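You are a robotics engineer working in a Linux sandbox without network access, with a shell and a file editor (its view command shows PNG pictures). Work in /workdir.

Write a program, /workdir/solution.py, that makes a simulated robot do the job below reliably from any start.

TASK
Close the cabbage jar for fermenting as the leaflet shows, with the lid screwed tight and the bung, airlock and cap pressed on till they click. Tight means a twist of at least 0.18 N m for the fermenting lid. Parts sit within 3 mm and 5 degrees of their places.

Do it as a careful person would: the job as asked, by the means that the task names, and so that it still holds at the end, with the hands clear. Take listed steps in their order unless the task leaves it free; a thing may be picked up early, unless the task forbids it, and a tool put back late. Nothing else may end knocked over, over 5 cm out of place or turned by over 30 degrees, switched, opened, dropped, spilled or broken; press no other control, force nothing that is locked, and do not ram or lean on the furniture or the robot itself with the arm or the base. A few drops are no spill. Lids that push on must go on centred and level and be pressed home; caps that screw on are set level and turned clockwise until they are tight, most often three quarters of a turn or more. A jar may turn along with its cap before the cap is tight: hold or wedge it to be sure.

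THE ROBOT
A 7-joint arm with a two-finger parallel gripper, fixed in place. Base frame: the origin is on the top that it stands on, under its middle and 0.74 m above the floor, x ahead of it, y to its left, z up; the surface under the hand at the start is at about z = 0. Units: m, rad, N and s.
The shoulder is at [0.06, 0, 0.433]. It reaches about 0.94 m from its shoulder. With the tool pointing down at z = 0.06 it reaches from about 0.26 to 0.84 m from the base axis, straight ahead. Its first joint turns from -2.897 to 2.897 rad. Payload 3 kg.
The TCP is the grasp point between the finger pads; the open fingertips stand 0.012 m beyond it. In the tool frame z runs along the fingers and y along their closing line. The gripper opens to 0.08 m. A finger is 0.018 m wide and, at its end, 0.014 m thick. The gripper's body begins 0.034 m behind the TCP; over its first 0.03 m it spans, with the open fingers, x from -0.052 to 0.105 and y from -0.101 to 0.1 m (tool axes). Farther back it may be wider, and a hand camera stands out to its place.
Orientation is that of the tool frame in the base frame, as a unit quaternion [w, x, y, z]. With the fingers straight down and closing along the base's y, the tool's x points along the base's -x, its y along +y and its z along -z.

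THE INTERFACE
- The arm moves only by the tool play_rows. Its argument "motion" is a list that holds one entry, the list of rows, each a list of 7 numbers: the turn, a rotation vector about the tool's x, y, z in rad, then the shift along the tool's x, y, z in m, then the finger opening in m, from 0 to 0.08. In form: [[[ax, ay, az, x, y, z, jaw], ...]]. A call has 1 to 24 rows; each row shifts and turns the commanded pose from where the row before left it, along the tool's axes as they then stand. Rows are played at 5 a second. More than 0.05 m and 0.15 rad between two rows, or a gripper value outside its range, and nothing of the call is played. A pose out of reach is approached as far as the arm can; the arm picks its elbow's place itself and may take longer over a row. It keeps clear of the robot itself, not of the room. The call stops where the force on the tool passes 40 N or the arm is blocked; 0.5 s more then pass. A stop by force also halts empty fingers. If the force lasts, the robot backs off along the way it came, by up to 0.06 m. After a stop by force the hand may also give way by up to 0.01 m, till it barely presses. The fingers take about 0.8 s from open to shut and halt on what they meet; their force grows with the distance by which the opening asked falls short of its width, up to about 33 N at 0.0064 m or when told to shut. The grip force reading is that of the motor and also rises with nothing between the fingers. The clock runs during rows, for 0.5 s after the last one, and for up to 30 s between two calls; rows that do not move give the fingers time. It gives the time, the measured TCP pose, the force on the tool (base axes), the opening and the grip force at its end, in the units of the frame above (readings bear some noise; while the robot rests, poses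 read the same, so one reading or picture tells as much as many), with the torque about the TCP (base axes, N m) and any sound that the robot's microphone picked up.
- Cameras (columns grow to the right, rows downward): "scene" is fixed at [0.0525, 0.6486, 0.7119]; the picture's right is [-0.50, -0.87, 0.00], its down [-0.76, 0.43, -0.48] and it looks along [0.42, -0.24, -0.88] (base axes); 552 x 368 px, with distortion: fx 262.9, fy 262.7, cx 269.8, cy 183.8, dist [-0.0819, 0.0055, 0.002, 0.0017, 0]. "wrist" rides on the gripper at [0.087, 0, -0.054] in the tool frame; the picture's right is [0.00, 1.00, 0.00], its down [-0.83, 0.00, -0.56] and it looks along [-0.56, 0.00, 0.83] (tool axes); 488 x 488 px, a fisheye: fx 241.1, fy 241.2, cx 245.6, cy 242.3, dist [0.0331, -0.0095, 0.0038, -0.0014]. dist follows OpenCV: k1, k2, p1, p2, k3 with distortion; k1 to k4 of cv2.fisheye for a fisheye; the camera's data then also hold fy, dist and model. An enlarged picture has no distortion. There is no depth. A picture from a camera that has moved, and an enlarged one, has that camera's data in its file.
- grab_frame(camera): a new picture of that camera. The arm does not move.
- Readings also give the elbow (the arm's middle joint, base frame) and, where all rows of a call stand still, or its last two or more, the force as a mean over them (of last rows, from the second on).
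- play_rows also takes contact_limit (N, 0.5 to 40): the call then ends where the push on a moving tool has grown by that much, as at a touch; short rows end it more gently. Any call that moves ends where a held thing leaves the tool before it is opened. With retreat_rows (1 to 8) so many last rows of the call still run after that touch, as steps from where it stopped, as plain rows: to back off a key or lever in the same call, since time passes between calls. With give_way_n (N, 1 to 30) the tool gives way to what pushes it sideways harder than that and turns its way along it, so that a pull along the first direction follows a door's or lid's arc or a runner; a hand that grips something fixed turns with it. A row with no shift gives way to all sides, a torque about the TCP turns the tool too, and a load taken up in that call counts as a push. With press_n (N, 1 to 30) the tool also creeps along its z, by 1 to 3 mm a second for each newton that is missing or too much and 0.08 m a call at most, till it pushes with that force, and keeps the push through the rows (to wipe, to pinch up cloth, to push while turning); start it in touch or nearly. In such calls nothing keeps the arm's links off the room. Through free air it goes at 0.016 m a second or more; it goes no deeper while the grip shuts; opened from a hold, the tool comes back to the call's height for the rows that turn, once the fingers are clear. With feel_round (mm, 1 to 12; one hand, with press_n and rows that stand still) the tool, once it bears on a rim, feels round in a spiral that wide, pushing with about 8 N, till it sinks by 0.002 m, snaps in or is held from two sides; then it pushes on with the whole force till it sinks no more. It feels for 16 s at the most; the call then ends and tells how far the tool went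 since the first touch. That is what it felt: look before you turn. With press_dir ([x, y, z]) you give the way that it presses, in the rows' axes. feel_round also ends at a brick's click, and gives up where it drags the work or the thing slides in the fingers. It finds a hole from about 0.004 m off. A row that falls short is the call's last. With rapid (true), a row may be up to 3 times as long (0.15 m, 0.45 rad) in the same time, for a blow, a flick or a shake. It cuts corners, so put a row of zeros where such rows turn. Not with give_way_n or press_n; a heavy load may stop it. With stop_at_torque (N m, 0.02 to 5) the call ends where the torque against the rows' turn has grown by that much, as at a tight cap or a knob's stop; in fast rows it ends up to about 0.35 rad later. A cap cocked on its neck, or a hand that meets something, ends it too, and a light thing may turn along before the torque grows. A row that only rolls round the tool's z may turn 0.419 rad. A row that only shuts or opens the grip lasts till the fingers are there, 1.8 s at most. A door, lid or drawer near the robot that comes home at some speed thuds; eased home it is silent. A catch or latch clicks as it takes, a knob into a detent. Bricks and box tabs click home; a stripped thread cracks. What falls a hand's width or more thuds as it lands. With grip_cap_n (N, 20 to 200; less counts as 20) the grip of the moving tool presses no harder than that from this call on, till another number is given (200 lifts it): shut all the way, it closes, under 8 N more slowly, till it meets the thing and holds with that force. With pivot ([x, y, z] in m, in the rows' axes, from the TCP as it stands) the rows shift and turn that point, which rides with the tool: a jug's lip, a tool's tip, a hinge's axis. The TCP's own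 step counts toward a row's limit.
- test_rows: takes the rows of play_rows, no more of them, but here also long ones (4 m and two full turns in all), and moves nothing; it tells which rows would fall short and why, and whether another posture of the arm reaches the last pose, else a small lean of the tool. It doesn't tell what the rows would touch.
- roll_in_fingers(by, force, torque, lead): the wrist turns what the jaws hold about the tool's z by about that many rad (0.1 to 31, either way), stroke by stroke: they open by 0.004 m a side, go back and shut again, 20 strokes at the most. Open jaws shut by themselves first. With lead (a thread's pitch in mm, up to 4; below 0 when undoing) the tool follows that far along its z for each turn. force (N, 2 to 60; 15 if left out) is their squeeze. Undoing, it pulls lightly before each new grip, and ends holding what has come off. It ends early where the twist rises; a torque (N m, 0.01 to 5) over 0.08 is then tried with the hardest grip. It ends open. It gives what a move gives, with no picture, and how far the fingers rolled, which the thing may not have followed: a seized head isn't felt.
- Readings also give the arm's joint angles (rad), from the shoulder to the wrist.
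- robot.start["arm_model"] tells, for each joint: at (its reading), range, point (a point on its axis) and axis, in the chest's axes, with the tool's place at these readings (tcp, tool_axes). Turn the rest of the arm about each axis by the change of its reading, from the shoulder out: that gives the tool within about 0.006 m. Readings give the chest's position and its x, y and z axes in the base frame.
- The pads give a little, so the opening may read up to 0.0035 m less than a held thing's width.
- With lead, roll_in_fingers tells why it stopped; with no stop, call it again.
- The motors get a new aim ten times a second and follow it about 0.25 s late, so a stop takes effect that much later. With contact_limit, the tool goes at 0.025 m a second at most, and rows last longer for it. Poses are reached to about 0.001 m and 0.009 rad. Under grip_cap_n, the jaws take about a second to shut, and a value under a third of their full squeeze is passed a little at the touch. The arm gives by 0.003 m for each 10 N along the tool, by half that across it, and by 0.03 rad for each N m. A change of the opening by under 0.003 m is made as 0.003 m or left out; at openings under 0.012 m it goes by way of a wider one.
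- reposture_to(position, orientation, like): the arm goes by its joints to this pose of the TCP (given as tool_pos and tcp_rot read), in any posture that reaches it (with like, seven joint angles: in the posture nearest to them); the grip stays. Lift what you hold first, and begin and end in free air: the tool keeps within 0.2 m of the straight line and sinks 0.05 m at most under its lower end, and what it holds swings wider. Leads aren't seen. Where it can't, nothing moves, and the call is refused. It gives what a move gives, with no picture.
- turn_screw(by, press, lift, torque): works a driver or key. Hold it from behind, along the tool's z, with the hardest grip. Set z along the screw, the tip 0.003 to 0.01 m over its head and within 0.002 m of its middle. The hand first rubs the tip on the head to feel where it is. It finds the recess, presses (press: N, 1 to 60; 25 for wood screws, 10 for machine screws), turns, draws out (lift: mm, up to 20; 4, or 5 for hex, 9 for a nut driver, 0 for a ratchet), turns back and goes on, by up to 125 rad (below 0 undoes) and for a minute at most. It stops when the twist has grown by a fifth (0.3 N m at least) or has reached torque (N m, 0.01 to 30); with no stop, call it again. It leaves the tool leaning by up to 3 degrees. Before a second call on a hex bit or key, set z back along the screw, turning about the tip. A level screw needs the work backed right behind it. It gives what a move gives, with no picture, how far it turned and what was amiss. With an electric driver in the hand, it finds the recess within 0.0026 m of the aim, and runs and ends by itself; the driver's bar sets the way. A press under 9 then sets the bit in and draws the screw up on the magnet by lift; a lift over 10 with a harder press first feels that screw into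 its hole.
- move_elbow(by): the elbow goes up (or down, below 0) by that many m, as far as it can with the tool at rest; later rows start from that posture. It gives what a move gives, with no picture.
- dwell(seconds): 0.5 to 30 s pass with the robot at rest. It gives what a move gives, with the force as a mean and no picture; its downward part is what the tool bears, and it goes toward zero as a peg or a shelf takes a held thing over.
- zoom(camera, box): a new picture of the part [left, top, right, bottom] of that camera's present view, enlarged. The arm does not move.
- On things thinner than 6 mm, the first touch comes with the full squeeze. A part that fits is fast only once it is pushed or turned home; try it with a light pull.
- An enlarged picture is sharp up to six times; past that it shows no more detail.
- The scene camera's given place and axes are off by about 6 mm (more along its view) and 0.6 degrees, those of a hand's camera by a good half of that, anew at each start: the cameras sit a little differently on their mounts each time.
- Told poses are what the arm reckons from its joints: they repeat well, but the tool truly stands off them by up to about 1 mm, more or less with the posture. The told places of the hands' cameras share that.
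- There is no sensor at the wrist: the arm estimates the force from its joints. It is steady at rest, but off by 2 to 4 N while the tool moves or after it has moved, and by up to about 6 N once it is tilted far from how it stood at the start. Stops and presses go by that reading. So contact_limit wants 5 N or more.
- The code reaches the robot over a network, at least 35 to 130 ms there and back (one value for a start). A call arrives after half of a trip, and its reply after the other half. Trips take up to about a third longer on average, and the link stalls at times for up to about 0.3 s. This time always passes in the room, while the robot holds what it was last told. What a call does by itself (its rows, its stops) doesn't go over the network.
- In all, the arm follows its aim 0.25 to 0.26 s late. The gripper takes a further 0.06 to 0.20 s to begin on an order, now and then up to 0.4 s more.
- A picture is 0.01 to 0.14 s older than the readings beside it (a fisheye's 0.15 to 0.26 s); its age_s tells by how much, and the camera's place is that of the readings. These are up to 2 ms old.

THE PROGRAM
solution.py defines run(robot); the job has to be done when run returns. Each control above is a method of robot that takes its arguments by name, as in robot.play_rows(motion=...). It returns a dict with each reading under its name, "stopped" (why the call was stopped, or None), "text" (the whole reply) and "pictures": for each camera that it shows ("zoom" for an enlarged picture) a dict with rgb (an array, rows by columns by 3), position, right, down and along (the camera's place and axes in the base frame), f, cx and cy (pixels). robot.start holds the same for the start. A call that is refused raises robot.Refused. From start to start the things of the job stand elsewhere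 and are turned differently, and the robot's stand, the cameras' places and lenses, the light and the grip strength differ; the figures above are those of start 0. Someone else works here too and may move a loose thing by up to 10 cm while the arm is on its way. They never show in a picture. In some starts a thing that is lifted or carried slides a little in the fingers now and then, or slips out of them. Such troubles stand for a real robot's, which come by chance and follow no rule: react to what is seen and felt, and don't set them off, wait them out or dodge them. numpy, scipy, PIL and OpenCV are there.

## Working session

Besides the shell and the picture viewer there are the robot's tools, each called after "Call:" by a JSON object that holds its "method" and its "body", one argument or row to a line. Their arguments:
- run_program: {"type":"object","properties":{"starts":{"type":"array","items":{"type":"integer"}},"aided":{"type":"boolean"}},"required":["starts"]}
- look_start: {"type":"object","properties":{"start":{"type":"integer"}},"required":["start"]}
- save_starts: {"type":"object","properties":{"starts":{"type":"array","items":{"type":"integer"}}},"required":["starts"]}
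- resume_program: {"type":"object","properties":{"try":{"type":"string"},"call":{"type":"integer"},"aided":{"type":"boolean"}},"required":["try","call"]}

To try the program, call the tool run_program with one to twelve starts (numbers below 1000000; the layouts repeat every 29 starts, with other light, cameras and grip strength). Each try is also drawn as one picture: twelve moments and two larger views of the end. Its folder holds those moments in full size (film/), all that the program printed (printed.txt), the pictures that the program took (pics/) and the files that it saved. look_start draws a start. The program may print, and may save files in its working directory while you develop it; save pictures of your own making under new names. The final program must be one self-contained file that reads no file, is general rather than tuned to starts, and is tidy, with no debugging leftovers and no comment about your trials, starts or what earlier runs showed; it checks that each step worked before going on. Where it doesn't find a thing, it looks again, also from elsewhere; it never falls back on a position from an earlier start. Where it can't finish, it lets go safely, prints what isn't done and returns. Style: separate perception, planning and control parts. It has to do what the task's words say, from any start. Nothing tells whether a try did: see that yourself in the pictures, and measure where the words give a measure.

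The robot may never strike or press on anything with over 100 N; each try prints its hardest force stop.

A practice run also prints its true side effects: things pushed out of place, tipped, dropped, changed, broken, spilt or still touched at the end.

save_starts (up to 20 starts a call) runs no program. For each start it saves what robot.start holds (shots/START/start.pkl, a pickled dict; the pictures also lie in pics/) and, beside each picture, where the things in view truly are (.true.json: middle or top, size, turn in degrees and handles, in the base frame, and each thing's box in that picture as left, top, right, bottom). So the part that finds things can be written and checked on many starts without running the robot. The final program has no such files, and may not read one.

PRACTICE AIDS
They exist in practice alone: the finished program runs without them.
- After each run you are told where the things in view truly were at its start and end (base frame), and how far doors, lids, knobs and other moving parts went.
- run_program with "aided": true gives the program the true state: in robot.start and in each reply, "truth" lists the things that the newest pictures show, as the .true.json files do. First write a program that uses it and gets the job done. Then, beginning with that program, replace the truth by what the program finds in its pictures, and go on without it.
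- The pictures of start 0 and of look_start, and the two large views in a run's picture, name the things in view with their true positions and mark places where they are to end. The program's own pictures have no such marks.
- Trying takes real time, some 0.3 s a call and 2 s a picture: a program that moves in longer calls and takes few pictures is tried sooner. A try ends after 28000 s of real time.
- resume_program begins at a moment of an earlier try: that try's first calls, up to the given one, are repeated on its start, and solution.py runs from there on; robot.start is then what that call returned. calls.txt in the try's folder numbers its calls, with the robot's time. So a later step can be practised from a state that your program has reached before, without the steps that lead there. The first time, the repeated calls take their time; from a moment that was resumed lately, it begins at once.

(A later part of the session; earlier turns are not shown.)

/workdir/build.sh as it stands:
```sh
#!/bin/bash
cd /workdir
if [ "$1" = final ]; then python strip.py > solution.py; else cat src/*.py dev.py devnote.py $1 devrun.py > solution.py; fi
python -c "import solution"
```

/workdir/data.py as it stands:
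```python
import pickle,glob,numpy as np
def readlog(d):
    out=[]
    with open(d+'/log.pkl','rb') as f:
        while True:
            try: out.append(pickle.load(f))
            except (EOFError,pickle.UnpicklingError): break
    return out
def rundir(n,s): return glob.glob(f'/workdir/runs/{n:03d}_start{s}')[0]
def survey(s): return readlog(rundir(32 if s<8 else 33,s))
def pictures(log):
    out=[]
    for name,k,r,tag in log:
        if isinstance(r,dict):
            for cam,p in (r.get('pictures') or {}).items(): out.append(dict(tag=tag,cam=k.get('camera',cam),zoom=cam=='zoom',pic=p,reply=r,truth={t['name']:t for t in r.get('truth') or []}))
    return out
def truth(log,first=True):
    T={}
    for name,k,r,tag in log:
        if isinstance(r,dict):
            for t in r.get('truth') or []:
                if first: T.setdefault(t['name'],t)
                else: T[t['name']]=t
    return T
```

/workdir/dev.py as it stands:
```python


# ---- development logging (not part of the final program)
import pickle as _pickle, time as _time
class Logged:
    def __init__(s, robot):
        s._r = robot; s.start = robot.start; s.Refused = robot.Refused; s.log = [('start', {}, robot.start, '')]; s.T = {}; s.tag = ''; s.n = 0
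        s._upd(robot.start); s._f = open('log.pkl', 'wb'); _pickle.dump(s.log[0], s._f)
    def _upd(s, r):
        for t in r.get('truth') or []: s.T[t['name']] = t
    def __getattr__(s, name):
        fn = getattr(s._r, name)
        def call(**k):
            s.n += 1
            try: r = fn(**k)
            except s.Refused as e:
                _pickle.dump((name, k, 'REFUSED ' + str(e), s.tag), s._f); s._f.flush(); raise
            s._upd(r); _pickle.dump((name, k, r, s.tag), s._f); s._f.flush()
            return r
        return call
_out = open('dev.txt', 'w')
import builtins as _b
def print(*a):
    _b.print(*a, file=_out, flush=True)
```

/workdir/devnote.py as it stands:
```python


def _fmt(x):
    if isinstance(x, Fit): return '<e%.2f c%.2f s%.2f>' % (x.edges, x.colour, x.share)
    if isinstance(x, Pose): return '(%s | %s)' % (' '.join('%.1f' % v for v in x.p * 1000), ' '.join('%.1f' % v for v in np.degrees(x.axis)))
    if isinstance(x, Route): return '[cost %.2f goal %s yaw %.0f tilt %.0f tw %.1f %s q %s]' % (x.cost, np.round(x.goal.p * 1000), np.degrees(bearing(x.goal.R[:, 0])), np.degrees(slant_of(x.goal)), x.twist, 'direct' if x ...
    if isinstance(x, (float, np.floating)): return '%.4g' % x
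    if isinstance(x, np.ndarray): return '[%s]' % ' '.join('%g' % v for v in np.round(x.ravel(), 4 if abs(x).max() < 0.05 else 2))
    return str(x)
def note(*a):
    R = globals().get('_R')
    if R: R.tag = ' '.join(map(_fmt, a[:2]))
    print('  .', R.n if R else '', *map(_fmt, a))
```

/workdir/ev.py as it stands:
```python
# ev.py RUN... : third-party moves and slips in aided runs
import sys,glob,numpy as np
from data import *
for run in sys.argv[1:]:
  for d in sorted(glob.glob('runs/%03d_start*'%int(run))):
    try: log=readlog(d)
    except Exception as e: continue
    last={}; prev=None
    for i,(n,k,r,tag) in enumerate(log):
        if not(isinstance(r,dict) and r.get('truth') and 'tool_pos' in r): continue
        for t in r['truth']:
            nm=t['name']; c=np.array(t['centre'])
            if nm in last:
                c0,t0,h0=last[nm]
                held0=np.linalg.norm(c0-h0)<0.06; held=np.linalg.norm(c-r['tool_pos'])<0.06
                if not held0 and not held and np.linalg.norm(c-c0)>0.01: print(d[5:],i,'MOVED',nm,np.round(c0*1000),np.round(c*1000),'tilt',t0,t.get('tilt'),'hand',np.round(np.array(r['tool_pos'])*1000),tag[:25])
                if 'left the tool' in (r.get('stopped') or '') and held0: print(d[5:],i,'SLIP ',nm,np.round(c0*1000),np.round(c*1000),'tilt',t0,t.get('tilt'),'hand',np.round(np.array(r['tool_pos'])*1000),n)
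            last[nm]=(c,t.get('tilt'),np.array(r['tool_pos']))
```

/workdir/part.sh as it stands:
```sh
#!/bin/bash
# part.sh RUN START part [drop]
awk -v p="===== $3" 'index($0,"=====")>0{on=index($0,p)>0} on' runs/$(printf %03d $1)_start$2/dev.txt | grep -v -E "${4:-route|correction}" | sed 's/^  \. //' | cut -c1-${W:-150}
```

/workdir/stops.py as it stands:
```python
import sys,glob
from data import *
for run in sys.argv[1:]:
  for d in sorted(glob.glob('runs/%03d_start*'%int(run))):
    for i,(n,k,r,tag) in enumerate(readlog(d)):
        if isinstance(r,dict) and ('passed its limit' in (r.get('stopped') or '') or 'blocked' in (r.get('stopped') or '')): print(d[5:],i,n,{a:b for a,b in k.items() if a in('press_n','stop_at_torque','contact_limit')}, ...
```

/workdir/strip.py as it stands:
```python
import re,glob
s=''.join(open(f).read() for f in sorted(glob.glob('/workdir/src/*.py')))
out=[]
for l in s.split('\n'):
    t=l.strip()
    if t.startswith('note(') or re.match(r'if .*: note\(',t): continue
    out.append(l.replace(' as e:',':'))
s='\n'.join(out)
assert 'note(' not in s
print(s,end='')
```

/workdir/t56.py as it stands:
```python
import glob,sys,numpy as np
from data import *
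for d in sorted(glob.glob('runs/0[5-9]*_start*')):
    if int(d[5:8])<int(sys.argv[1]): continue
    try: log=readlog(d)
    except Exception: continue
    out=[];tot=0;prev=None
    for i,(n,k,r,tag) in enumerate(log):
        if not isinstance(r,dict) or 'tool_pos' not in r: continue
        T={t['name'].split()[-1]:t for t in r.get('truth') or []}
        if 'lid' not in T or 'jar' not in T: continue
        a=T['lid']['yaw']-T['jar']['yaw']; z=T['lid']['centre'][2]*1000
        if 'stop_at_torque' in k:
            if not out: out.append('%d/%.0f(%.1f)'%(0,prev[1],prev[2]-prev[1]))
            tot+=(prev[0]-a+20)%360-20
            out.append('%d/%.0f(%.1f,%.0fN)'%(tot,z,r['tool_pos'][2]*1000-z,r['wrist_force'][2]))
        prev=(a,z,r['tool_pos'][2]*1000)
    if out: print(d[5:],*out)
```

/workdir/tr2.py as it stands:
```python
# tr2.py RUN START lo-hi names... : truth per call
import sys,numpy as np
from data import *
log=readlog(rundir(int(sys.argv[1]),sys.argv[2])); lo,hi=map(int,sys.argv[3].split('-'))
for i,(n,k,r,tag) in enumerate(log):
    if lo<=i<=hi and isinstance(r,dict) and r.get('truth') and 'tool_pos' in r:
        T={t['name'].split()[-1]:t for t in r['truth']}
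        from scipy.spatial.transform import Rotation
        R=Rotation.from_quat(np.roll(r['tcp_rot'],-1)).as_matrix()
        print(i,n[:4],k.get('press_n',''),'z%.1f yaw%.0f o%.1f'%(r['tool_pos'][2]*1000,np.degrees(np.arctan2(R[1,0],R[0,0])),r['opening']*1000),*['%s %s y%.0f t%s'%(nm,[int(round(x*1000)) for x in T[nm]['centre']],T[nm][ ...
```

Call:
{"method": "resume_program", "body": {
  "try": "066_start60",
  "call": 143,
  "aided": true
}}

```text
start 60: the program ran to its end; ended at 388 s after 83 calls; force stops 0; side effects: none; picture: runs/071_start60/film.png
truly, at the start (base frame, m): follower disc middle [0.267, 0.198, 0.025], turned 116.0 degrees; stoneware weight middle [0.461, 0.13, 0.02], turned 91.0 degrees; rim seal middle [0.508, 0.396, 0.006], turned 141.0 degrees; airlock bell middle [0.236, 0.061, 0.016], turned 141.0 degrees; fermenting lid middle [0.684, 0.139, 0.021], turned 58.0 degrees; rubber bung middle [0.404, -0.094, 0.011], turned -161.0 degrees; airlock middle [0.449, -0.117, 0.017], turned 62.0 degrees; airlock cap middle [0.239, -0.223, 0.008], turned -160.0 degrees; cabbage jar middle [0.364, 0.004, 0.079], turned -135.0 degrees; leaflet middle [0.65, -0.168, 0.133], turned -130.0 degrees
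truly, at the end (base frame, m): follower disc middle [0.363, 0.003, 0.119], turned 174.0 degrees; stoneware weight middle [0.363, 0.005, 0.119], turned -143.0 degrees; rim seal middle [0.502, 0.234, 0.006], turned 143.0 degrees; airlock bell middle [0.236, 0.061, 0.016], turned 141.0 degrees; fermenting lid middle [0.684, 0.139, 0.021], turned 58.0 degrees; rubber bung middle [0.404, -0.094, 0.011], turned -161.0 degrees; airlock middle [0.449, -0.117, 0.017], turned 62.0 degrees; airlock cap middle [0.239, -0.223, 0.008], turned -160.0 degrees; cabbage jar middle [0.364, 0.004, 0.079], turned -135.0 degrees; leaflet middle [0.65, -0.168, 0.133], turned -130.0 degrees
CRASH Traceback (most recent call last):
  File "solution.py", line 2277, in run
    try: _run(robot)
         ~~~~^^^^^^^
  File "solution.py", line 2246, in run
    job.complete(SEAL)
    ~~~~~~~~~~~~^^^^^^
  File "solution.py", line 2269, in _c
    _dump(job, 'ckpt_%s.pkl' % part.name.split()[-1]); return _complete(job, part)
                                                              ~~~~~~~~~^^^^^^^^^^^
  File "solution.py", line 2159, in complete
    raise Trouble(f"the {part.name} could not be put on")
<run_path>.Trouble: the rim seal could not be put on

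_dump(job, 'ckpt_%s.pkl' % part.name.split()[-1]); return _complete(job, part)
~~~~~~~~~^^^^^^^^^^^
File "solution.py", line 2159, in complete
raise Trouble(f"the {part.name} could not be put on")
<run_path>.Trouble: the rim seal could not be put on
```

```bash
cd /workdir && cut -c1-190 runs/071_start60/dev.txt | sed -n 7,50p;  python tr2.py 71 60 24-100 seal | awk '{k=$7$8$9$11; if(k!=p)print; p=k}' | head -50
```

```text
  . 11 route [cost 5.57 goal [528. 282.  18.] yaw 30 tilt -20 tw 0.0 REGRIP q [ 0.5  0.3  0.   1.8  0.   1.4 -3.1]] (-1, -1)
  . 20 close look rim seal <e0.94 c0.79 s1.00> 0.0<e1.00 c0.98 s1.00> 3.1<e0.94 c0.79 s1.00>
  . 20 groove 0.9083 0.547
  . 20 correction 0.001338 0 0.05
  . 24 gripped rim seal 0.0084 34.8 [-0.0007 -0 0.0006]
  . 25 route [cost 0.47 goal [461. 230.  43.] yaw -60 tilt 70 tw 0.0 direct q [ 0.9  0.2  0.1  2.2 -1.   1.6 -0.7]] (-2, -2)
  . 35 route [cost 3.40 goal [472. 210.  43.] yaw -60 tilt -30 tw 0.0 REGRIP q [ 0.4 -0.1 -0.2  2.4  0.6  1.1 -2.2]] (-1, -1)
  . 44 close look rim seal <e0.96 c0.93 s0.89> 1.6<e0.96 c0.93 s0.89> 1.6<e0.96 c0.93 s0.89> 1.6<e0.59 c0.83 s0.90>
  . 44 groove 0.002874 0.9327
  . 44 correction 0.006091 0.03332 0.04989
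  . 44 route [cost 3.42 goal [466. 209.  43.] yaw -62 tilt -30 tw 0.0 REGRIP q [ 0.4 -0.1 -0.2  2.4  0.6  1.  -2.2]] (-1, -1)
  . 53 close look rim seal <e0.97 c0.95 s0.91> 1.6<e0.97 c0.95 s0.91> 1.6<e0.97 c0.95 s0.91> 1.6<e0.59 c0.84 s0.90>
  . 53 groove 0.002326 0.9185
  . 53 correction 8.64e-05 0.0002321 0.04561
  . 57 gripped rim seal 0.0093 35 [0.0005 -0.0002 0.001]
  . 58 route [cost 0.43 goal [480. 270.  20.] yaw -150 tilt 55 tw 0.0 direct q [0.5 0.7 0.  1.3 0.  2.1 0. ]] (-2, -2)
  . 68 route [cost 0.69 goal [537. 248.  16.] yaw -75 tilt 0 tw 0.0 direct q [ 0.5  0.1 -0.   2.2 -0.   0.8 -1.4]] (-1, -1)
  . 77 close look rim seal <e0.99 c0.97 s1.00> 0.0<e0.99 c0.97 s1.00> 3.1<e0.60 c0.83 s1.00>
  . 77 groove -0.002527 0.7698
  . 77 correction 0.001646 0 0.05
  . 81 gripped rim seal 0.0092 34.2 [-0.0002 -0 0.0003]
  . 82 route [cost 0.53 goal [403.   4. 156.] yaw -90 tilt 0 tw 0.0 direct q [ 0.  -0.5  0.   2.8  0.   0.8 -1.6]] (-3, -4)
rim seal: it slipped out of the fingers
Traceback (most recent call last):
  File "solution.py", line 2277, in run
    try: _run(robot)
         ~~~~^^^^^^^
  File "solution.py", line 2246, in run
    job.complete(SEAL)
    ~~~~~~~~~~~~^^^^^^
  File "solution.py", line 2269, in _c
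    _dump(job, 'ckpt_%s.pkl' % part.name.split()[-1]); return _complete(job, part)
                                                              ~~~~~~~~~^^^^^^^^^^^
  File "solution.py", line 2159, in complete
    raise Trouble(f"the {part.name} could not be put on")
<run_path>.Trouble: the rim seal could not be put on

  . 83 cpu 22.24
24 play  z18.2 yaw30 o8.4 seal [504, 312, 6] y-69 t180 
25 play  z68.6 yaw30 o8.3 seal [521, 321, 56] y-69 t180 
26 play  z276.3 yaw30 o8.3 seal [522, 322, 264] y-69 t180 
27 repo  z297.9 yaw-60 o8.3 seal [480, 270, 294] y-150 t90 
29 play  z116.8 yaw-60 o8.3 seal [480, 271, 113] y-150 t90 
30 play  z71.9 yaw-60 o8.3 seal [480, 269, 68] y-150 t90 
31 play  z47.4 yaw-61 o8.3 seal [499, 237, 44] y-150 t90 
32 play  z45.8 yaw-60 o8.3 seal [499, 237, 43] y-150 t90 
33 play  z45.7 yaw-60 o26.3 seal [493, 233, 43] y-150 t90 
34 play  z71.4 yaw-60 o26.3 seal [495, 234, 43] y-150 t90 
57 play  z43.6 yaw-62 o9.3 seal [496, 233, 43] y-153 t92 
58 play  z89.2 yaw-62 o9.3 seal [509, 209, 88] y-153 t92 
59 play  z287.0 yaw-62 o9.3 seal [507, 210, 286] y-153 t92 
60 repo  z276.9 yaw-150 o9.3 seal [526, 253, 268] y133 t7 
62 play  z101.1 yaw-150 o9.3 seal [526, 253, 93] y133 t7 
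63 play  z57.6 yaw-150 o9.3 seal [526, 252, 49] y132 t7 
64 play  z24.6 yaw-150 o9.3 seal [497, 237, 16] y133 t7 
65 play  z18.9 yaw-150 o9.3 seal [497, 237, 11] y133 t7 
66 play  z18.9 yaw-150 o26.3 seal [498, 238, 6] y133 t0 
81 play  z16.1 yaw-75 o9.2 seal [497, 239, 6] y131 t0 
82 play  z71.1 yaw-75 o9.2 seal [498, 239, 60] y131 t0 
83 play  z206.0 yaw-75 o0.0 seal [502, 235, 11] y143 t3 thud
```

```bash
cd /workdir && ./build.sh && cp -r src tmp/src_072
```

```text
(no output)
```

Call:
{"method": "run_program", "body": {
  "starts": [61,63,64,65,66,67,68,69],
  "aided": true
}}

```text
start 61: the program ran to its end; ended at 744 s after 470 calls; force stops 0; side effects: none; picture: runs/072_start61/film.png
truly, at the start (base frame, m): follower disc middle [0.516, 0.321, 0.025], turned -12.0 degrees; stoneware weight middle [0.636, 0.538, 0.02], turned -75.0 degrees; rim seal middle [0.747, 0.467, 0.006], turned 130.0 degrees; airlock bell middle [0.179, 0.021, 0.016], turned 24.0 degrees; fermenting lid middle [0.68, 0.297, 0.021], turned -121.0 degrees; rubber bung middle [0.423, 0.209, 0.011], turned 56.0 degrees; airlock middle [0.409, -0.021, 0.017], turned -139.0 degrees; airlock cap middle [0.308, -0.189, 0.008], turned -15.0 degrees; leaflet middle [0.738, -0.029, 0.133], turned -128.0 degrees; cabbage jar middle [0.506, 0.145, 0.079], turned -135.0 degrees; drying block middle [0.262, -0.078, 0.011], turned -135.0 degrees
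truly, at the end (base frame, m): follower disc middle [0.505, 0.143, 0.119], turned -119.0 degrees; stoneware weight middle [0.505, 0.143, 0.119], turned -88.0 degrees; airlock bell middle [0.506, 0.145, 0.217], turned -81.0 degrees; fermenting lid middle [0.505, 0.145, 0.151], turned -55.0 degrees; rubber bung middle [0.505, 0.145, 0.173], turned -60.0 degrees; airlock middle [0.506, 0.145, 0.206], turned 23.0 degrees; airlock cap middle [0.506, 0.145, 0.243], turned -150.0 degrees; cabbage jar middle [0.505, 0.145, 0.079], turned -137.0 degrees; leaflet middle [0.738, -0.029, 0.133], turned -128.0 degrees
The jar is closed.

start 63: the program ran to its end; ended at 850 s after 543 calls; force stops 0; side effects: none; picture: runs/072_start63/film.png
truly, at the start (base frame, m): follower disc middle [0.343, -0.446, 0.025], turned -132.0 degrees; stoneware weight middle [0.106, -0.566, 0.02], turned -176.0 degrees; rim seal middle [0.476, -0.417, 0.006], turned -83.0 degrees; airlock bell middle [0.183, -0.282, 0.016], turned -131.0 degrees; fermenting lid middle [0.434, -0.733, 0.021], turned 150.0 degrees; rubber bung middle [-0.205, -0.16, 0.011], turned -125.0 degrees; airlock middle [0.03, -0.218, 0.017], turned -21.0 degrees; airlock cap middle [0.119, -0.271, 0.008], turned -117.0 degrees; cabbage jar middle [0.11, -0.4, 0.079], turned 135.0 degrees; leaflet middle [-0.071, -0.684, 0.133], turned 131.0 degrees
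truly, at the end (base frame, m): airlock bell middle [0.109, -0.402, 0.217], turned -29.0 degrees; fermenting lid middle [0.11, -0.4, 0.151], turned 108.0 degrees; rubber bung middle [0.109, -0.4, 0.173], turned 12.0 degrees; airlock middle [0.109, -0.4, 0.206], turned -98.0 degrees; airlock cap middle [0.109, -0.4, 0.243], turned -101.0 degrees; cabbage jar middle [0.11, -0.4, 0.079], turned 130.0 degrees; leaflet middle [-0.071, -0.684, 0.133], turned 131.0 degrees
bung: the bung does not show between the fingers
bung: the fingers shut to 20 mm, which is not the bung
The jar is closed.

start 64: the program ran to its end; ended at 622 s after 401 calls; force stops 0; side effects: none; picture: runs/072_start64/film.png
truly, at the start (base frame, m): follower disc middle [0.277, 0.093, 0.025], turned -166.0 degrees; stoneware weight middle [0.724, 0.429, 0.02], turned 8.0 degrees; rim seal middle [0.338, 0.264, 0.006], turned -27.0 degrees; airlock bell middle [0.384, -0.088, 0.016], turned 14.0 degrees; fermenting lid middle [0.686, 0.155, 0.021], turned 141.0 degrees; rubber bung middle [0.336, -0.136, 0.011], turned -130.0 degrees; airlock middle [0.431, -0.149, 0.017], turned 141.0 degrees; airlock cap middle [0.083, -0.338, 0.008], turned -56.0 degrees; leaflet middle [0.618, -0.206, 0.133], turned -135.0 degrees; cabbage jar middle [0.4, 0.039, 0.079], turned -135.0 degrees; drying block middle [0.156, -0.184, 0.011], turned -135.0 degrees
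truly, at the end (base frame, m): follower disc middle [0.399, 0.039, 0.119], turned -172.0 degrees; stoneware weight middle [0.399, 0.04, 0.119], turned 152.0 degrees; airlock bell middle [0.401, 0.038, 0.217], turned -31.0 degrees; fermenting lid middle [0.4, 0.039, 0.151], turned 84.0 degrees; rubber bung middle [0.4, 0.039, 0.173], turned 168.0 degrees; airlock middle [0.4, 0.039, 0.206], turned -15.0 degrees; airlock cap middle [0.4, 0.038, 0.243], turned 49.0 degrees; cabbage jar middle [0.4, 0.039, 0.079], turned -140.0 degrees; leaflet middle [0.618, -0.206, 0.133], turned -135.0 degrees
The jar is closed.

start 65: the program ran to its end; ended at 696 s after 451 calls; force stops 0; side effects: none; picture: runs/072_start65/film.png
truly, at the start (base frame, m): follower disc middle [0.318, 0.251, 0.025], turned 65.0 degrees; stoneware weight middle [0.64, 0.179, 0.02], turned -149.0 degrees; rim seal middle [0.61, 0.587, 0.006], turned -154.0 degrees; airlock bell middle [0.414, -0.013, 0.016], turned -68.0 degrees; fermenting lid middle [0.549, 0.419, 0.021], turned -73.0 degrees; rubber bung middle [0.35, -0.046, 0.011], turned -68.0 degrees; airlock middle [0.258, 0.083, 0.017], turned -151.0 degrees; airlock cap middle [0.217, -0.18, 0.008], turned 142.0 degrees
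truly, at the end (base frame, m): follower disc middle [0.436, 0.145, 0.119], turned -106.0 degrees; stoneware weight middle [0.437, 0.145, 0.119], turned 26.0 degrees; airlock bell middle [0.436, 0.146, 0.218], turned 7.0 degrees; fermenting lid middle [0.435, 0.145, 0.151], turned 77.0 degrees; rubber bung middle [0.435, 0.145, 0.173], turned -104.0 degrees; airlock middle [0.435, 0.145, 0.207], turned -9.0 degrees; airlock cap middle [0.436, 0.146, 0.243], turned -159.0 degrees; cabbage jar middle [0.435, 0.145, 0.079], turned -140.0 degrees; leaflet middle [0.706, -0.032, 0.133], turned -128.0 degrees
airlock: it slipped out of the fingers
The jar is closed.

start 66: the program ran to its end; ended at 640 s after 373 calls; force stops 0; side effects: none; picture: runs/072_start66/film.png
truly, at the start (base frame, m): follower disc middle [0.634, 0.487, 0.025], turned 135.0 degrees; stoneware weight middle [0.416, 0.346, 0.02], turned -142.0 degrees; rim seal middle [0.764, 0.454, 0.006], turned -159.0 degrees; airlock bell middle [0.563, 0.114, 0.016], turned -24.0 degrees; fermenting lid middle [0.671, 0.316, 0.021], turned -26.0 degrees; rubber bung middle [0.417, 0.066, 0.011], turned -96.0 degrees; airlock middle [0.329, 0.078, 0.017], turned -47.0 degrees; airlock cap middle [0.207, 0.182, 0.008], turned -115.0 degrees; cabbage jar middle [0.506, 0.216, 0.079], turned -135.0 degrees; leaflet middle [0.805, 0.05, 0.133], turned -141.0 degrees; drying block middle [0.262, -0.007, 0.011], turned -135.0 degrees
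truly, at the end (base frame, m): follower disc middle [0.506, 0.215, 0.119], turned 10.0 degrees; stoneware weight middle [0.506, 0.216, 0.119], turned 92.0 degrees; airlock bell middle [0.506, 0.215, 0.217], turned 143.0 degrees; fermenting lid middle [0.506, 0.216, 0.151], turned 156.0 degrees; rubber bung middle [0.506, 0.216, 0.173], turned -120.0 degrees; airlock middle [0.506, 0.216, 0.206], turned 16.0 degrees; airlock cap middle [0.506, 0.216, 0.243], turned 95.0 degrees; cabbage jar middle [0.506, 0.216, 0.079], turned -140.0 degrees; leaflet middle [0.805, 0.05, 0.133], turned -141.0 degrees
The jar is closed.

start 67: the program ran to its end; ended at 657 s after 380 calls; force stops 0; side effects: none; picture: runs/072_start67/film.png
truly, at the start (base frame, m): follower disc middle [0.537, 0.37, 0.025], turned 4.0 degrees; stoneware weight middle [0.556, 0.212, 0.02], turned 117.0 degrees; rim seal middle [0.726, 0.454, 0.006], turned -74.0 degrees; airlock bell middle [0.229, 0.016, 0.016], turned 22.0 degrees; fermenting lid middle [0.39, 0.235, 0.021], turned -76.0 degrees; rubber bung middle [0.339, 0.125, 0.011], turned -20.0 degrees; airlock middle [0.277, -0.277, 0.017], turned -50.0 degrees; airlock cap middle [0.391, -0.118, 0.008], turned -115.0 degrees; cabbage jar middle [0.435, 0.074, 0.079], turned -135.0 degrees; leaflet middle [0.666, 0.001, 0.133], turned -145.0 degrees
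truly, at the end (base frame, m): follower disc middle [0.436, 0.073, 0.119], turned 74.0 degrees; airlock bell middle [0.435, 0.075, 0.217], turned 38.0 degrees; fermenting lid middle [0.435, 0.074, 0.151], turned -27.0 degrees; rubber bung middle [0.435, 0.074, 0.173], turned 58.0 degrees; airlock middle [0.435, 0.074, 0.206], turned 25.0 degrees; airlock cap middle [0.435, 0.074, 0.243], turned -130.0 degrees; cabbage jar middle [0.435, 0.074, 0.079], turned -139.0 degrees; leaflet middle [0.666, 0.001, 0.133], turned -145.0 degrees
The jar is closed.

start 68: the program ran to its end; ended at 905 s after 575 calls; force stops 0; side effects: none; picture: runs/072_start68/film.png
truly, at the start (base frame, m): follower disc middle [0.085, 0.274, 0.025], turned -23.0 degrees; stoneware weight middle [0.053, 0.55, 0.02], turned -54.0 degrees; rim seal middle [0.228, 0.403, 0.006], turned -101.0 degrees; airlock bell middle [0.351, -0.003, 0.016], turned -9.0 degrees; fermenting lid middle [0.388, 0.474, 0.021], turned -147.0 degrees; rubber bung middle [0.297, -0.067, 0.011], turned 152.0 degrees; airlock middle [0.139, -0.254, 0.017], turned -41.0 degrees; airlock cap middle [0.278, 0.01, 0.008], turned -118.0 degrees; leaflet middle [0.515, 0.165, 0.133], turned -98.0 degrees; cabbage jar middle [0.255, 0.16, 0.079], turned -90.0 degrees; kraut spoon middle [0.63, -0.24, 0.008], turned -78.0 degrees; drying block middle [0.24, -0.17, 0.011], turned -90.0 degrees
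truly, at the end (base frame, m): follower disc middle [0.256, 0.162, 0.119], turned -66.0 degrees; airlock bell middle [0.256, 0.161, 0.218], turned 49.0 degrees; fermenting lid middle [0.255, 0.16, 0.151], turned 19.0 degrees; rubber bung middle [0.255, 0.16, 0.174], turned -162.0 degrees; airlock middle [0.256, 0.16, 0.207], turned 22.0 degrees; airlock cap middle [0.256, 0.161, 0.243], turned -28.0 degrees; cabbage jar middle [0.255, 0.16, 0.079], turned -95.0 degrees; leaflet middle [0.515, 0.165, 0.133], turned -98.0 degrees
follower disc: the follower disc does not sit right on the jar
follower disc: the hand finds no clear way
follower disc: the hand finds no clear way
weight: the weight does not sit right on the jar
lid: it slipped out of the fingers
The jar is closed.

start 69: the program ran to its end; ended at 841 s after 574 calls; force stops 0; side effects: none; picture: runs/072_start69/film.png
truly, at the start (base frame, m): follower disc middle [0.892, 0.091, 0.025], turned 0.0 degrees; stoneware weight middle [0.655, -0.123, 0.02], turned -126.0 degrees; rim seal middle [0.617, 0.163, 0.006], turned 73.0 degrees; airlock bell middle [0.381, -0.05, 0.016], turned 82.0 degrees; fermenting lid middle [0.811, -0.059, 0.021], turned -142.0 degrees; rubber bung middle [0.472, 0.031, 0.011], turned -48.0 degrees; airlock middle [0.391, -0.195, 0.017], turned 26.0 degrees; airlock cap middle [0.316, -0.153, 0.008], turned 75.0 degrees; cabbage jar middle [0.51, -0.105, 0.079], turned -180.0 degrees; leaflet middle [0.533, -0.386, 0.133], turned 167.0 degrees; drying block middle [0.18, -0.09, 0.011], turned -180.0 degrees
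truly, at the end (base frame, m): follower disc middle [0.51, -0.106, 0.119], turned 146.0 degrees; airlock bell middle [0.509, -0.105, 0.218], turned 82.0 degrees; fermenting lid middle [0.51, -0.105, 0.151], turned 85.0 degrees; rubber bung middle [0.51, -0.105, 0.173], turned 79.0 degrees; airlock middle [0.51, -0.105, 0.207], turned 2.0 degrees; airlock cap middle [0.511, -0.105, 0.243], turned -76.0 degrees; cabbage jar middle [0.51, -0.105, 0.079], turned 175.0 degrees; leaflet middle [0.533, -0.386, 0.133], turned 167.0 degrees
follower disc: the follower disc does not sit right on the jar
rim seal: it slipped out of the fingers
rim seal: it slipped out of the fingers
The jar is closed.
```

```bash
cd /workdir; python t56.py 72; python stops.py 72 | cut -c1-200 | head -30; W=170 ./part.sh 72 68 disc | head -50
```

```text
072_start61 0/158(19.5) 134/157(18.9,5N) 267/155(18.8,4N) 298/154(19.3,4N) 433/152(20.9,3N) 546/151(20.0,2N) 547/151(19.7,2N)
072_start63 0/158(21.8) 135/156(21.9,4N) 150/156(21.8,4N) 284/154(21.4,2N) 300/155(20.4,5N) 435/152(21.3,3N) 450/152(21.1,7N) 547/151(21.1,1N) 548/151(21.1,2N)
072_start64 0/158(20.5) 133/157(19.7,1N) 267/155(20.0,2N) 298/154(20.5,3N) 433/152(20.1,4N) 547/151(19.1,0N) 547/151(19.1,1N)
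072_start65 0/158(20.3) 135/156(20.5,2N) 269/155(19.6,8N) 300/154(20.2,6N) 433/152(20.4,2N) 548/151(19.6,4N) 548/151(19.6,-0N)
072_start66 0/158(20.5) 135/157(19.5,-0N) 270/155(19.4,1N) 300/154(19.9,4N) 435/152(21.2,4N) 548/151(20.2,0N) 548/151(20.2,-0N)
072_start67 0/158(20.6) 129/157(18.6,-2N) 262/155(18.7,1N) 294/154(19.5,1N) 429/152(20.8,4N) 541/151(19.7,1N) 547/151(19.8,1N)
072_start68 0/159(22.8) 89/157(23.7,2N) 178/156(21.6,3N) 268/155(20.7,3N) 358/153(22.0,4N) 448/152(21.3,5N) 538/151(21.4,3N) 545/151(20.7,0N) 545/151(20.8,0N)
072_start69 0/158(20.6) 135/157(19.8,3N) 269/155(19.9,5N) 299/154(20.5,2N) 434/152(20.6,4N) 547/151(19.7,0N) 547/151(19.9,1N)
```

```bash
cd /workdir && W=170 ./part.sh 72 63 bung | head -60; python ev.py 72 | cut -c1-200
```

```text
202 ===== bung
210 close look bung <e0.87 c0.96 s1.00> 0.0<e0.87 c0.96 s1.00> 1.1<e0.29 c0.73 s1.00> 1.1<e0.32 c0.69 s1.00>
214 gripped bung 0.0222 3.9 [-0.0001 -0.0003 0.0006]
235 close look bung <e0.97 c0.98 s1.00> 0.0<e0.97 c0.98 s1.00> 1.1<e0.37 c0.74 s1.00> 1.1<e0.30 c0.76 s1.00> 1.1<e0.31 c0.77 s1.00> 1.6<e0.40 c0.71 s1.00> 1.6<e0.37 c0.69
239 gripped bung 0.022 3.2 [-0.0009 0.0003 -0.0006]
247 in hand bung <e0.66 c0.76 s0.87> shift [-0.08 0.25 -0.6] turn [-0.08 0.46 0]
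251 at mouth [0.42 -0.42 11.7] 0.004692
254 pressed 10 [0.93 -0.85 6.3] [2.6, 1.4, 9.1] False
255 pressed 15 [1.23 -1.05 6.19] [3.2, 2.0, 14.9] False
256 pressed 20 [1.83 -0.65 5.49] [7.2, 3.8, 20.3] False
257 pressed 20 [2.73 -0.75 4.1] [9.8, 5.1, 21.3] False
259 eased [1.43 0.05 5.6] [4.8, 0.9, 3.5]
259 lowered [1.32 0.08 5.59] [4.8, 0.9, 3.5] False
263 in hand bung <e0.22 c0.25 s0.85> shift [-1.27 0.13 3.89] turn [0 -2.94 -0]
bung: the bung does not show between the fingers
283 close look bung <e0.39 c0.71 s1.00> 0.0<e0.38 c0.71 s1.00> 1.1<e0.35 c0.68 s1.00> 1.6<e0.84 c0.99 s1.00> 1.6<e0.55 c0.71 s1.00> 1.6<e0.84 c0.98 s1.00>
292 close look bung <e0.90 c1.00 s1.00> 1.1<e0.34 c0.74 s1.00> 1.1<e0.34 c0.76 s1.00> 1.6<e0.90 c1.00 s1.00> 1.6<e0.90 c1.00 s1.00>
296 gripped bung 0.0205 5 [0.0004 0 0.0007]
bung: the fingers shut to 20 mm, which is not the bung
307 close look bung <e0.94 c0.98 s1.00> 1.1<e0.34 c0.74 s1.00> 1.1<e0.35 c0.75 s1.00> 1.6<e0.94 c0.98 s1.00> 1.6<e0.94 c0.98 s1.00> 1.6<e0.94 c0.98 s1.00>
311 gripped bung 0.022 1.5 [0.0004 0.0001 0.0002]
330 close look bung <e0.99 c0.98 s1.00> 0.0<e0.99 c0.98 s1.00> 1.1<e0.37 c0.72 s1.00> 1.1<e0.29 c0.76 s1.00> 1.1<e0.29 c0.76 s1.00> 1.6<e0.42 c0.72 s1.00> 1.6<e0.39 c0.67
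335 gripped bung 0.021 3.7 [0.0002 -0.0001 0.0005]
343 in hand bung <e0.83 c0.87 s0.77> shift [-0.1 0.15 0.93] turn [0.08 0.31 0]
347 at mouth [0.42 0.42 11.82] 0.005244
350 pressed 10 [0.58 -0.4 -0.18] [-0.3, 4.8, 10.4] False
352 eased [0.58 -0.3 0.62] [-0.8, 1.4, 0.8]
352 lowered [0.62 -0.18 0.62] [-0.8, 1.4, 0.8] False
356 in hand bung <e0.78 c0.74 s1.00> shift [-0.61 0 3.35] turn [0.18 0.11 -0]
359 settled [-0.32 -0.24 -0.22]
360 gripped again [-0.18 -0.28 -0.12] 0.0235 0.1 [0.1, -0.8, 0.3]
361 turned -0.2 [0.13 0.46 -0.08] [0.4, 0.6, 2.2] 0 False
362 turned -0.4 [0.09 0.29 -0.08] [-0.3, 0.8, 0.3] 0.1 False
363 turned -0.6 [-0.24 0.19 -0.08] [-1.6, 1.1, -0.3] 0 False
364 turned -0.8 [-0.37 -0.04 -0.08] [-0.5, -0.1, 1.0] 33.3 True
373 on jar bung <e0.85 c0.96 s1.00> (0.2 0.1 0.1 | 0.0 -0.7 57.3)
072_start61 68 MOVED stoneware weight [636. 538.  20.] [621. 442.  20.] tilt 0 0 hand [634. 532.  98.] route [cost 1.17 goal [63
072_start63 334 SLIP  rubber bung [ 379. -397.   11.] [ 379. -397.   11.] tilt 0 0 hand [ 378. -397.   26.] play_rows
072_start63 497 MOVED airlock cap [ 119. -271.    8.] [ 160. -243.    8.] tilt 0 0 hand [ 118. -272.   70.] route [cost 1.55 goal [ 1
072_start63 498 MOVED airlock cap [ 160. -243.    8.] [ 174. -233.    8.] tilt 0 0 hand [ 118. -272.   70.] route [cost 1.55 goal [ 1
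072_start64 143 MOVED fermenting lid [686. 155.  21.] [642. 187.  21.] tilt 0 0 hand [684. 154.  95.] route [cost 0.81 goal [68
072_start65 290 SLIP  airlock [382. 440.  54.] [415. 499.  17.] tilt 90 89 hand [393. 458. 215.] play_rows
072_start66 197 SLIP  rubber bung [417.  66.  11.] [417.  67.  11.] tilt 0 0 hand [418.  67.  26.] play_rows
072_start68 234 SLIP  fermenting lid [392. 490. 260.] [407. 478.  21.] tilt 0 0 hand [388. 440. 292.] reposture_to
072_start69 144 SLIP  rim seal [618. 162. 197.] [637. 123.   8.] tilt 0 4 hand [614.  88. 213.] reposture_to
072_start69 161 SLIP  rim seal [639. 123.   6.] [641. 125.   6.] tilt 0 0 hand [666. 149.  74.] play_rows
```

```bash
cd /workdir && sed -n '/===== follower/,/===== rim/p' runs/072_start68/dev.txt | cut -c1-170 | head -70; python tr2.py 72 68 48-62 disc weight jar
```

```text
  . 26 ===== follower disc
  . 26 route [cost 2.84 goal [ 88. 272.  43.] yaw 90 tilt -17 tw 0.0 direct q [ 1.5 -0.5  0.   2.8 -0.   1.2 -3.2]] (-1, -1)
  . 34 close look follower disc <e0.92 c0.77 s1.00> 0.0<e0.92 c0.77 s1.00>
  . 34 correction 0.002193 0 0.01543
  . 38 gripped follower disc 0.0108 42.1 [0.0002 -0.0005 -0.0001]
  . 39 route [cost 0.64 goal [255. 160. 138.] yaw 45 tilt -17 tw 0.0 direct q [ 0.7 -0.6  0.   2.7 -0.   1.3 -3.2]] (-2, -4)
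  . 46 in hand follower disc <e0.92 c0.74 s0.89> shift [0.68 0.23 1.32] turn [0.05 -0.13 -0.02]
  . 50 at mouth [-0.38 -0.28 55.13] 0.001522
  . 53 lowered [0.92 0.72 2.23] [0.3, -0.6, 0.9] False
  . 54 route [cost 0.96 goal [271. 172. 341.] yaw -45 tilt 0 tw 0.0 direct q [ 0.7 -0.5  0.   2.8  0.   0.8 -1.7]] (-1, -1)
  . 59 route [cost 0.96 goal [271. 172. 341.] yaw 135 tilt 0 tw 0.0 direct q [ 0.7 -0.5  0.   2.8  0.   0.8  1.5]] (-1, -1)
  . 62 neck <e0.40 c0.00 s1.00> (0.3 0.3 -0.5 | 0.0 0.0 57.3)
  . 62 on jar follower disc <e0.90 c0.76 s1.00> (1.1 2.3 -1.5 | 0.0 0.1 57.3)
follower disc: the follower disc does not sit right on the jar
  . 63 route [cost 0.96 goal [271. 172. 341.] yaw -45 tilt 0 tw 0.0 direct q [ 0.7 -0.5  0.   2.8  0.   0.8 -1.7]] (-1, -1)
  . 66 route [cost 0.96 goal [271. 172. 341.] yaw 135 tilt 0 tw 0.0 direct q [ 0.7 -0.5  0.   2.8  0.   0.8  1.5]] (-1, -1)
  . 69 neck <e0.41 c0.00 s1.00> (0.2 0.3 -0.7 | 0.0 0.0 57.3)
  . 69 on jar follower disc <e0.89 c0.77 s1.00> (0.7 2.1 -1.5 | 0.1 0.1 57.3)
follower disc: the hand finds no clear way
  . 70 route [cost 0.96 goal [271. 172. 341.] yaw -45 tilt 0 tw 0.0 direct q [ 0.7 -0.5  0.   2.8  0.   0.8 -1.7]] (-1, -1)
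  . 73 route [cost 0.96 goal [271. 172. 341.] yaw 135 tilt 0 tw 0.0 direct q [ 0.7 -0.5  0.   2.8  0.   0.8  1.5]] (-1, -1)
  . 76 neck <e0.50 c0.00 s1.00> (0.5 0.4 -0.6 | 0.0 0.0 57.3)
  . 76 on jar follower disc <e0.89 c0.75 s1.00> (1.1 2.4 -0.9 | 0.1 0.0 57.3)
follower disc: the hand finds no clear way
  . 77 route [cost 0.96 goal [271. 172. 341.] yaw -45 tilt 0 tw 0.0 direct q [ 0.7 -0.5  0.   2.8  0.   0.8 -1.7]] (-1, -1)
  . 80 route [cost 0.96 goal [271. 172. 341.] yaw 135 tilt 0 tw 0.0 direct q [ 0.7 -0.5  0.   2.8  0.   0.8  1.5]] (-1, -1)
  . 83 neck <e0.43 c0.00 s1.00> (0.3 0.5 -0.7 | 0.0 0.0 57.3)
  . 83 on jar follower disc <e0.86 c0.78 s1.00> (0.3 1.8 -1.8 | 0.2 0.0 57.3)
  . 83 ===== weight
  . 83 route [cost 2.18 goal [ 56. 547.  44.] yaw 90 tilt -17 tw 0.0 direct q [ 1.6  0.3  0.   1.8  0.   1.3 -3.1]] (-1, -1)
  . 91 close look weight <e0.95 c0.50 s1.00> 0.0<e0.95 c0.50 s1.00>
  . 91 correction 0.003376 0 0.05
  . 95 gripped weight 0.0271 41.9 [0.0001 -0.0004 0.0004]
  . 96 route [cost 0.63 goal [255. 160. 144.] yaw 45 tilt -17 tw 0.0 direct q [ 0.7 -0.6  0.   2.7 -0.   1.3 -3.2]] (-2, -4)
  . 103 in hand weight <e0.99 c0.28 s0.87> shift [-0.01 0.19 0.86] turn [0.06 -0.2 -0.02]
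  . 107 at mouth [0.1 -0.13 50.22] 0.002238
  . 110 lowered [0.4 0.97 2.32] [-0.1, -0.6, -2.1] False
  . 111 route [cost 0.96 goal [271. 172. 341.] yaw -45 tilt 0 tw 0.0 direct q [ 0.7 -0.5  0.   2.8  0.   0.8 -1.7]] (-1, -1)
  . 116 route [cost 0.96 goal [271. 172. 341.] yaw 135 tilt 0 tw 0.0 direct q [ 0.7 -0.5  0.   2.8  0.   0.8  1.5]] (-1, -1)
  . 119 neck <e0.49 c0.00 s1.00> (0.5 0.3 -0.7 | 0.0 0.0 57.3)
  . 119 on jar weight <e0.88 c0.66 s1.00> (1.4 2.3 -1.1 | 0.1 0.1 57.3)
weight: the weight does not sit right on the jar
  . 120 route [cost 0.96 goal [271. 172. 341.] yaw -45 tilt 0 tw 0.0 direct q [ 0.7 -0.5  0.   2.8  0.   0.8 -1.7]] (-1, -1)
  . 123 route [cost 0.96 goal [271. 172. 341.] yaw 135 tilt 0 tw 0.0 direct q [ 0.7 -0.5  0.   2.8  0.   0.8  1.5]] (-1, -1)
  . 126 neck <e0.52 c0.00 s1.00> (0.5 0.4 -1.1 | 0.0 0.0 57.3)
  . 126 on jar weight <e0.87 c0.67 s1.00> (1.1 2.4 -1.1 | 0.1 0.1 57.3)
  . 126 route [cost 1.82 goal [257. 162. 142.] yaw 45 tilt -17 tw 0.0 direct q [ 0.7 -0.5  0.   2.8 -0.   1.2 -3.2]] (-1, -1)
  . 134 gripped weight 0.0269 42.3 [-0.0001 -0 -0.0003]
  . 136 route [cost 0.96 goal [271. 172. 341.] yaw -45 tilt 0 tw 0.0 direct q [ 0.7 -0.5  0.   2.8  0.   0.8 -1.7]] (-1, -1)
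  . 141 route [cost 0.96 goal [271. 172. 341.] yaw 135 tilt 0 tw 0.0 direct q [ 0.7 -0.5  0.   2.8  0.   0.8  1.5]] (-1, -1)
  . 144 neck <e0.52 c0.00 s1.00> (0.6 0.2 -0.8 | 0.0 0.0 57.3)
  . 144 on jar weight <e0.89 c0.68 s1.00> (0.3 0.8 -1.2 | 0.1 -0.0 57.3)
  . 144 ===== rim seal
48 play  z201.3 yaw45 o10.8 disc [255, 161, 181] y-62 t0 weight [53, 550, 20] y-54 t0 jar [255, 160, 79] y-90 t0 
49 play  z198.4 yaw45 o10.8 disc [255, 161, 178] y-62 t0 weight [53, 550, 20] y-54 t0 jar [255, 160, 79] y-90 t0 
50 play  z195.5 yaw45 o10.8 disc [255, 161, 175] y-62 t0 weight [53, 550, 20] y-54 t0 jar [255, 160, 79] y-90 t0 
51 play  z173.1 yaw45 o10.8 disc [256, 161, 153] y-62 t0 weight [53, 550, 20] y-54 t0 jar [255, 160, 79] y-90 t0 
52 play  z150.9 yaw45 o10.8 disc [256, 162, 130] y-62 t0 weight [53, 550, 20] y-54 t0 jar [255, 160, 79] y-90 t0 
53 play  z142.6 yaw45 o10.8 disc [256, 162, 122] y-62 t0 weight [53, 550, 20] y-54 t0 jar [255, 160, 79] y-90 t0 
54 play  z142.6 yaw45 o20.7 disc [256, 162, 120] y-61 t0 weight [53, 550, 20] y-54 t0 jar [255, 160, 79] y-90 t0 
55 play  z209.9 yaw45 o20.7 disc [256, 162, 120] y-61 t0 weight [53, 550, 20] y-54 t0 jar [255, 160, 79] y-90 t0 
56 play  z375.0 yaw45 o20.7 disc [256, 162, 120] y-61 t0 weight [53, 550, 20] y-54 t0 jar [255, 160, 79] y-90 t0 
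57 repo  z341.8 yaw-45 o20.7 disc [256, 162, 120] y-61 t0 weight [53, 550, 20] y-54 t0 jar [255, 160, 79] y-90 t0 
58 dwel  z342.0 yaw-45 o20.7 disc [256, 162, 120] y-61 t0 weight [53, 550, 20] y-54 t0 jar [255, 160, 79] y-90 t0 
60 repo  z342.0 yaw135 o20.7 disc [256, 162, 120] y-61 t0 weight [53, 550, 20] y-54 t0 jar [255, 160, 79] y-90 t0 
61 dwel  z342.0 yaw135 o20.7 disc [256, 162, 120] y-61 t0 weight [53, 550, 20] y-54 t0 jar [255, 160, 79] y-90 t0 
```

```bash
cd /workdir && python tr2.py 72 63 245-275 bung lid; sed -n '/===== follower/,/===== weight/p' runs/072_start69/dev.txt | cut -c1-170 | head -30
```

```text
245 play  z212.4 yaw165 o22.2 bung [109, -400, 199] y-92 t0 lid [110, -400, 151] y108 t0 
246 dwel  z212.3 yaw165 o23.8 bung [109, -400, 198] y-91 t0 lid [110, -400, 151] y108 t0 
248 play  z207.4 yaw165 o23.8 bung [109, -400, 194] y-91 t0 lid [110, -400, 151] y108 t0 
249 play  z204.8 yaw165 o23.8 bung [109, -400, 191] y-91 t0 lid [110, -400, 151] y108 t0 
250 play  z201.8 yaw165 o23.8 bung [109, -401, 188] y-91 t0 lid [110, -400, 151] y108 t0 
251 play  z198.7 yaw165 o23.8 bung [109, -401, 185] y-91 t0 lid [110, -400, 151] y108 t0 
252 play  z193.6 yaw165 o23.0 bung [106, -400, 182] y-86 t33 lid [110, -400, 151] y108 t0 
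253 play  z193.6 yaw165 o22.5 bung [106, -400, 182] y-86 t33 lid [110, -400, 151] y108 t0 
254 play 10 z193.3 yaw165 o22.5 bung [106, -400, 182] y-86 t33 lid [110, -400, 151] y108 t0 
255 play 15 z193.2 yaw165 o22.5 bung [107, -400, 182] y-86 t33 lid [109, -400, 151] y108 t0 
256 play 20 z192.5 yaw165 o22.5 bung [107, -400, 181] y-86 t33 lid [109, -400, 151] y108 t0 
257 play 20 z191.1 yaw165 o22.5 bung [108, -400, 180] y-86 t33 lid [109, -400, 151] y108 t0 
258 play 4 z192.3 yaw165 o22.5 bung [107, -399, 181] y-86 t33 lid [109, -400, 151] y108 t0 
259 play  z192.6 yaw165 o22.5 bung [107, -399, 182] y-86 t33 lid [109, -400, 151] y108 t0 
260 play  z197.9 yaw165 o22.5 bung [106, -399, 187] y-86 t34 lid [110, -400, 151] y108 t0 
261 play  z212.0 yaw165 o22.5 bung [107, -399, 201] y-86 t34 lid [110, -400, 151] y108 t0 
262 dwel  z212.3 yaw165 o22.5 bung [107, -399, 201] y-86 t34 lid [110, -400, 151] y108 t0 
264 play  z254.9 yaw165 o22.5 bung [106, -398, 244] y-86 t34 lid [110, -400, 151] y108 t0 
265 repo  z217.2 yaw-150 o22.5 bung [377, -401, 206] y-41 t34 lid [110, -400, 151] y108 t0 
267 play  z120.9 yaw-150 o22.5 bung [375, -400, 110] y-41 t34 lid [110, -400, 151] y108 t0 
268 play  z79.3 yaw-150 o22.5 bung [376, -401, 69] y-41 t34 lid [110, -400, 151] y108 t0 
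269 play  z28.8 yaw-150 o22.5 bung [376, -401, 18] y-41 t34 lid [110, -400, 151] y108 t0 
270 play  z23.8 yaw-150 o22.5 bung [378, -401, 13] y-41 t34 lid [110, -400, 151] y108 t0 
271 play  z23.8 yaw-150 o40.5 bung [387, -395, 12] y-60 t90 lid [110, -400, 151] y108 t0 
272 play  z79.0 yaw-150 o40.5 bung [387, -395, 12] y-60 t90 lid [110, -400, 151] y108 t0 
273 play  z355.5 yaw-150 o40.5 bung [387, -395, 12] y-60 t90 lid [110, -400, 151] y108 t0 
274 dwel  z355.2 yaw-150 o40.5 bung [387, -395, 12] y-60 t90 lid [110, -400, 151] y108 t0 
  . 25 ===== follower disc
  . 25 route [cost 2.72 goal [888.  89.  44.] yaw -165 tilt -23 tw 0.0 direct q [ 0.   0.7  0.1  1.3  0.   0.7 -0.2]] (-1, -1)
  . 34 close look follower disc <e0.98 c0.76 s1.00> 0.0<e0.98 c0.76 s1.00>
  . 34 correction 0.006437 0 0.04796
  . 38 gripped follower disc 0.011 32.9 [0.0001 0.0004 -0.0005]
  . 39 route [cost 0.42 goal [ 511. -105.  139.] yaw -15 tilt -23 tw 0.0 direct q [-0.2  0.   0.   2.1  0.   1.4 -3.1]] (-2, -4)
  . 46 in hand follower disc <e0.97 c0.54 s0.89> shift [-0.35 0.23 0.5] turn [-0.04 0.35 0.02]
  . 50 at mouth [-0.12 0.54 55.63] 0.005229
  . 53 lowered [0.78 0.14 0.43] [1.1, 0.2, -0.7] False
  . 54 route [cost 0.42 goal [ 511. -105.  341.] yaw -135 tilt 0 tw 0.0 direct q [-0.2 -0.1 -0.   2.5  0.   0.8 -1. ]] (-1, -1)
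  . 59 route [cost 1.58 goal [ 511. -105.  341.] yaw 45 tilt 0 tw 0.0 direct q [-0.9 -0.2  0.7  2.5  0.1  0.8  2. ]] (-1, -1)
  . 62 neck <e0.52 c0.00 s1.00> (-0.0 0.1 -0.8 | 0.0 0.0 57.3)
  . 62 on jar follower disc <e0.90 c0.82 s1.00> (2.9 -0.8 -0.9 | 0.0 0.2 57.3)
follower disc: the follower disc does not sit right on the jar
  . 63 route [cost 0.42 goal [ 511. -105.  341.] yaw -135 tilt 0 tw 0.0 direct q [-0.2 -0.1 -0.   2.5  0.   0.8 -1. ]] (-1, -1)
  . 66 route [cost 1.58 goal [ 511. -105.  341.] yaw 45 tilt 0 tw 0.0 direct q [-0.9 -0.2  0.7  2.5  0.1  0.8  2. ]] (-1, -1)
  . 69 neck <e0.58 c0.00 s1.00> (-0.1 0.2 -0.9 | 0.0 0.0 57.3)
  . 69 on jar follower disc <e0.87 c0.82 s1.00> (2.7 -0.6 -1.2 | 0.1 0.3 57.3)
  . 69 route [cost 0.42 goal [ 514. -106.  135.] yaw 165 tilt 0 tw 0.0 direct q [-0.2 -0.1 -0.   2.5 -0.   0.8  0. ]] (-1, -1)
  . 77 gripped follower disc 0.011 32.7 [-0.0006 0.0001 0.0006]
  . 84 route [cost 0.42 goal [ 511. -105.  341.] yaw -135 tilt 0 tw 0.0 direct q [-0.2 -0.1 -0.   2.5  0.   0.8 -1. ]] (-1, -1)
  . 89 route [cost 1.58 goal [ 511. -105.  341.] yaw 45 tilt 0 tw 0.0 direct q [-0.9 -0.2  0.7  2.5  0.1  0.8  2. ]] (-1, -1)
  . 92 neck <e0.51 c0.00 s1.00> (-0.1 -0.0 -0.7 | 0.0 0.0 57.3)
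  . 92 on jar follower disc <e0.92 c0.86 s1.00> (0.2 -0.7 -0.8 | -0.1 0.1 57.3)
  . 92 ===== weight
```

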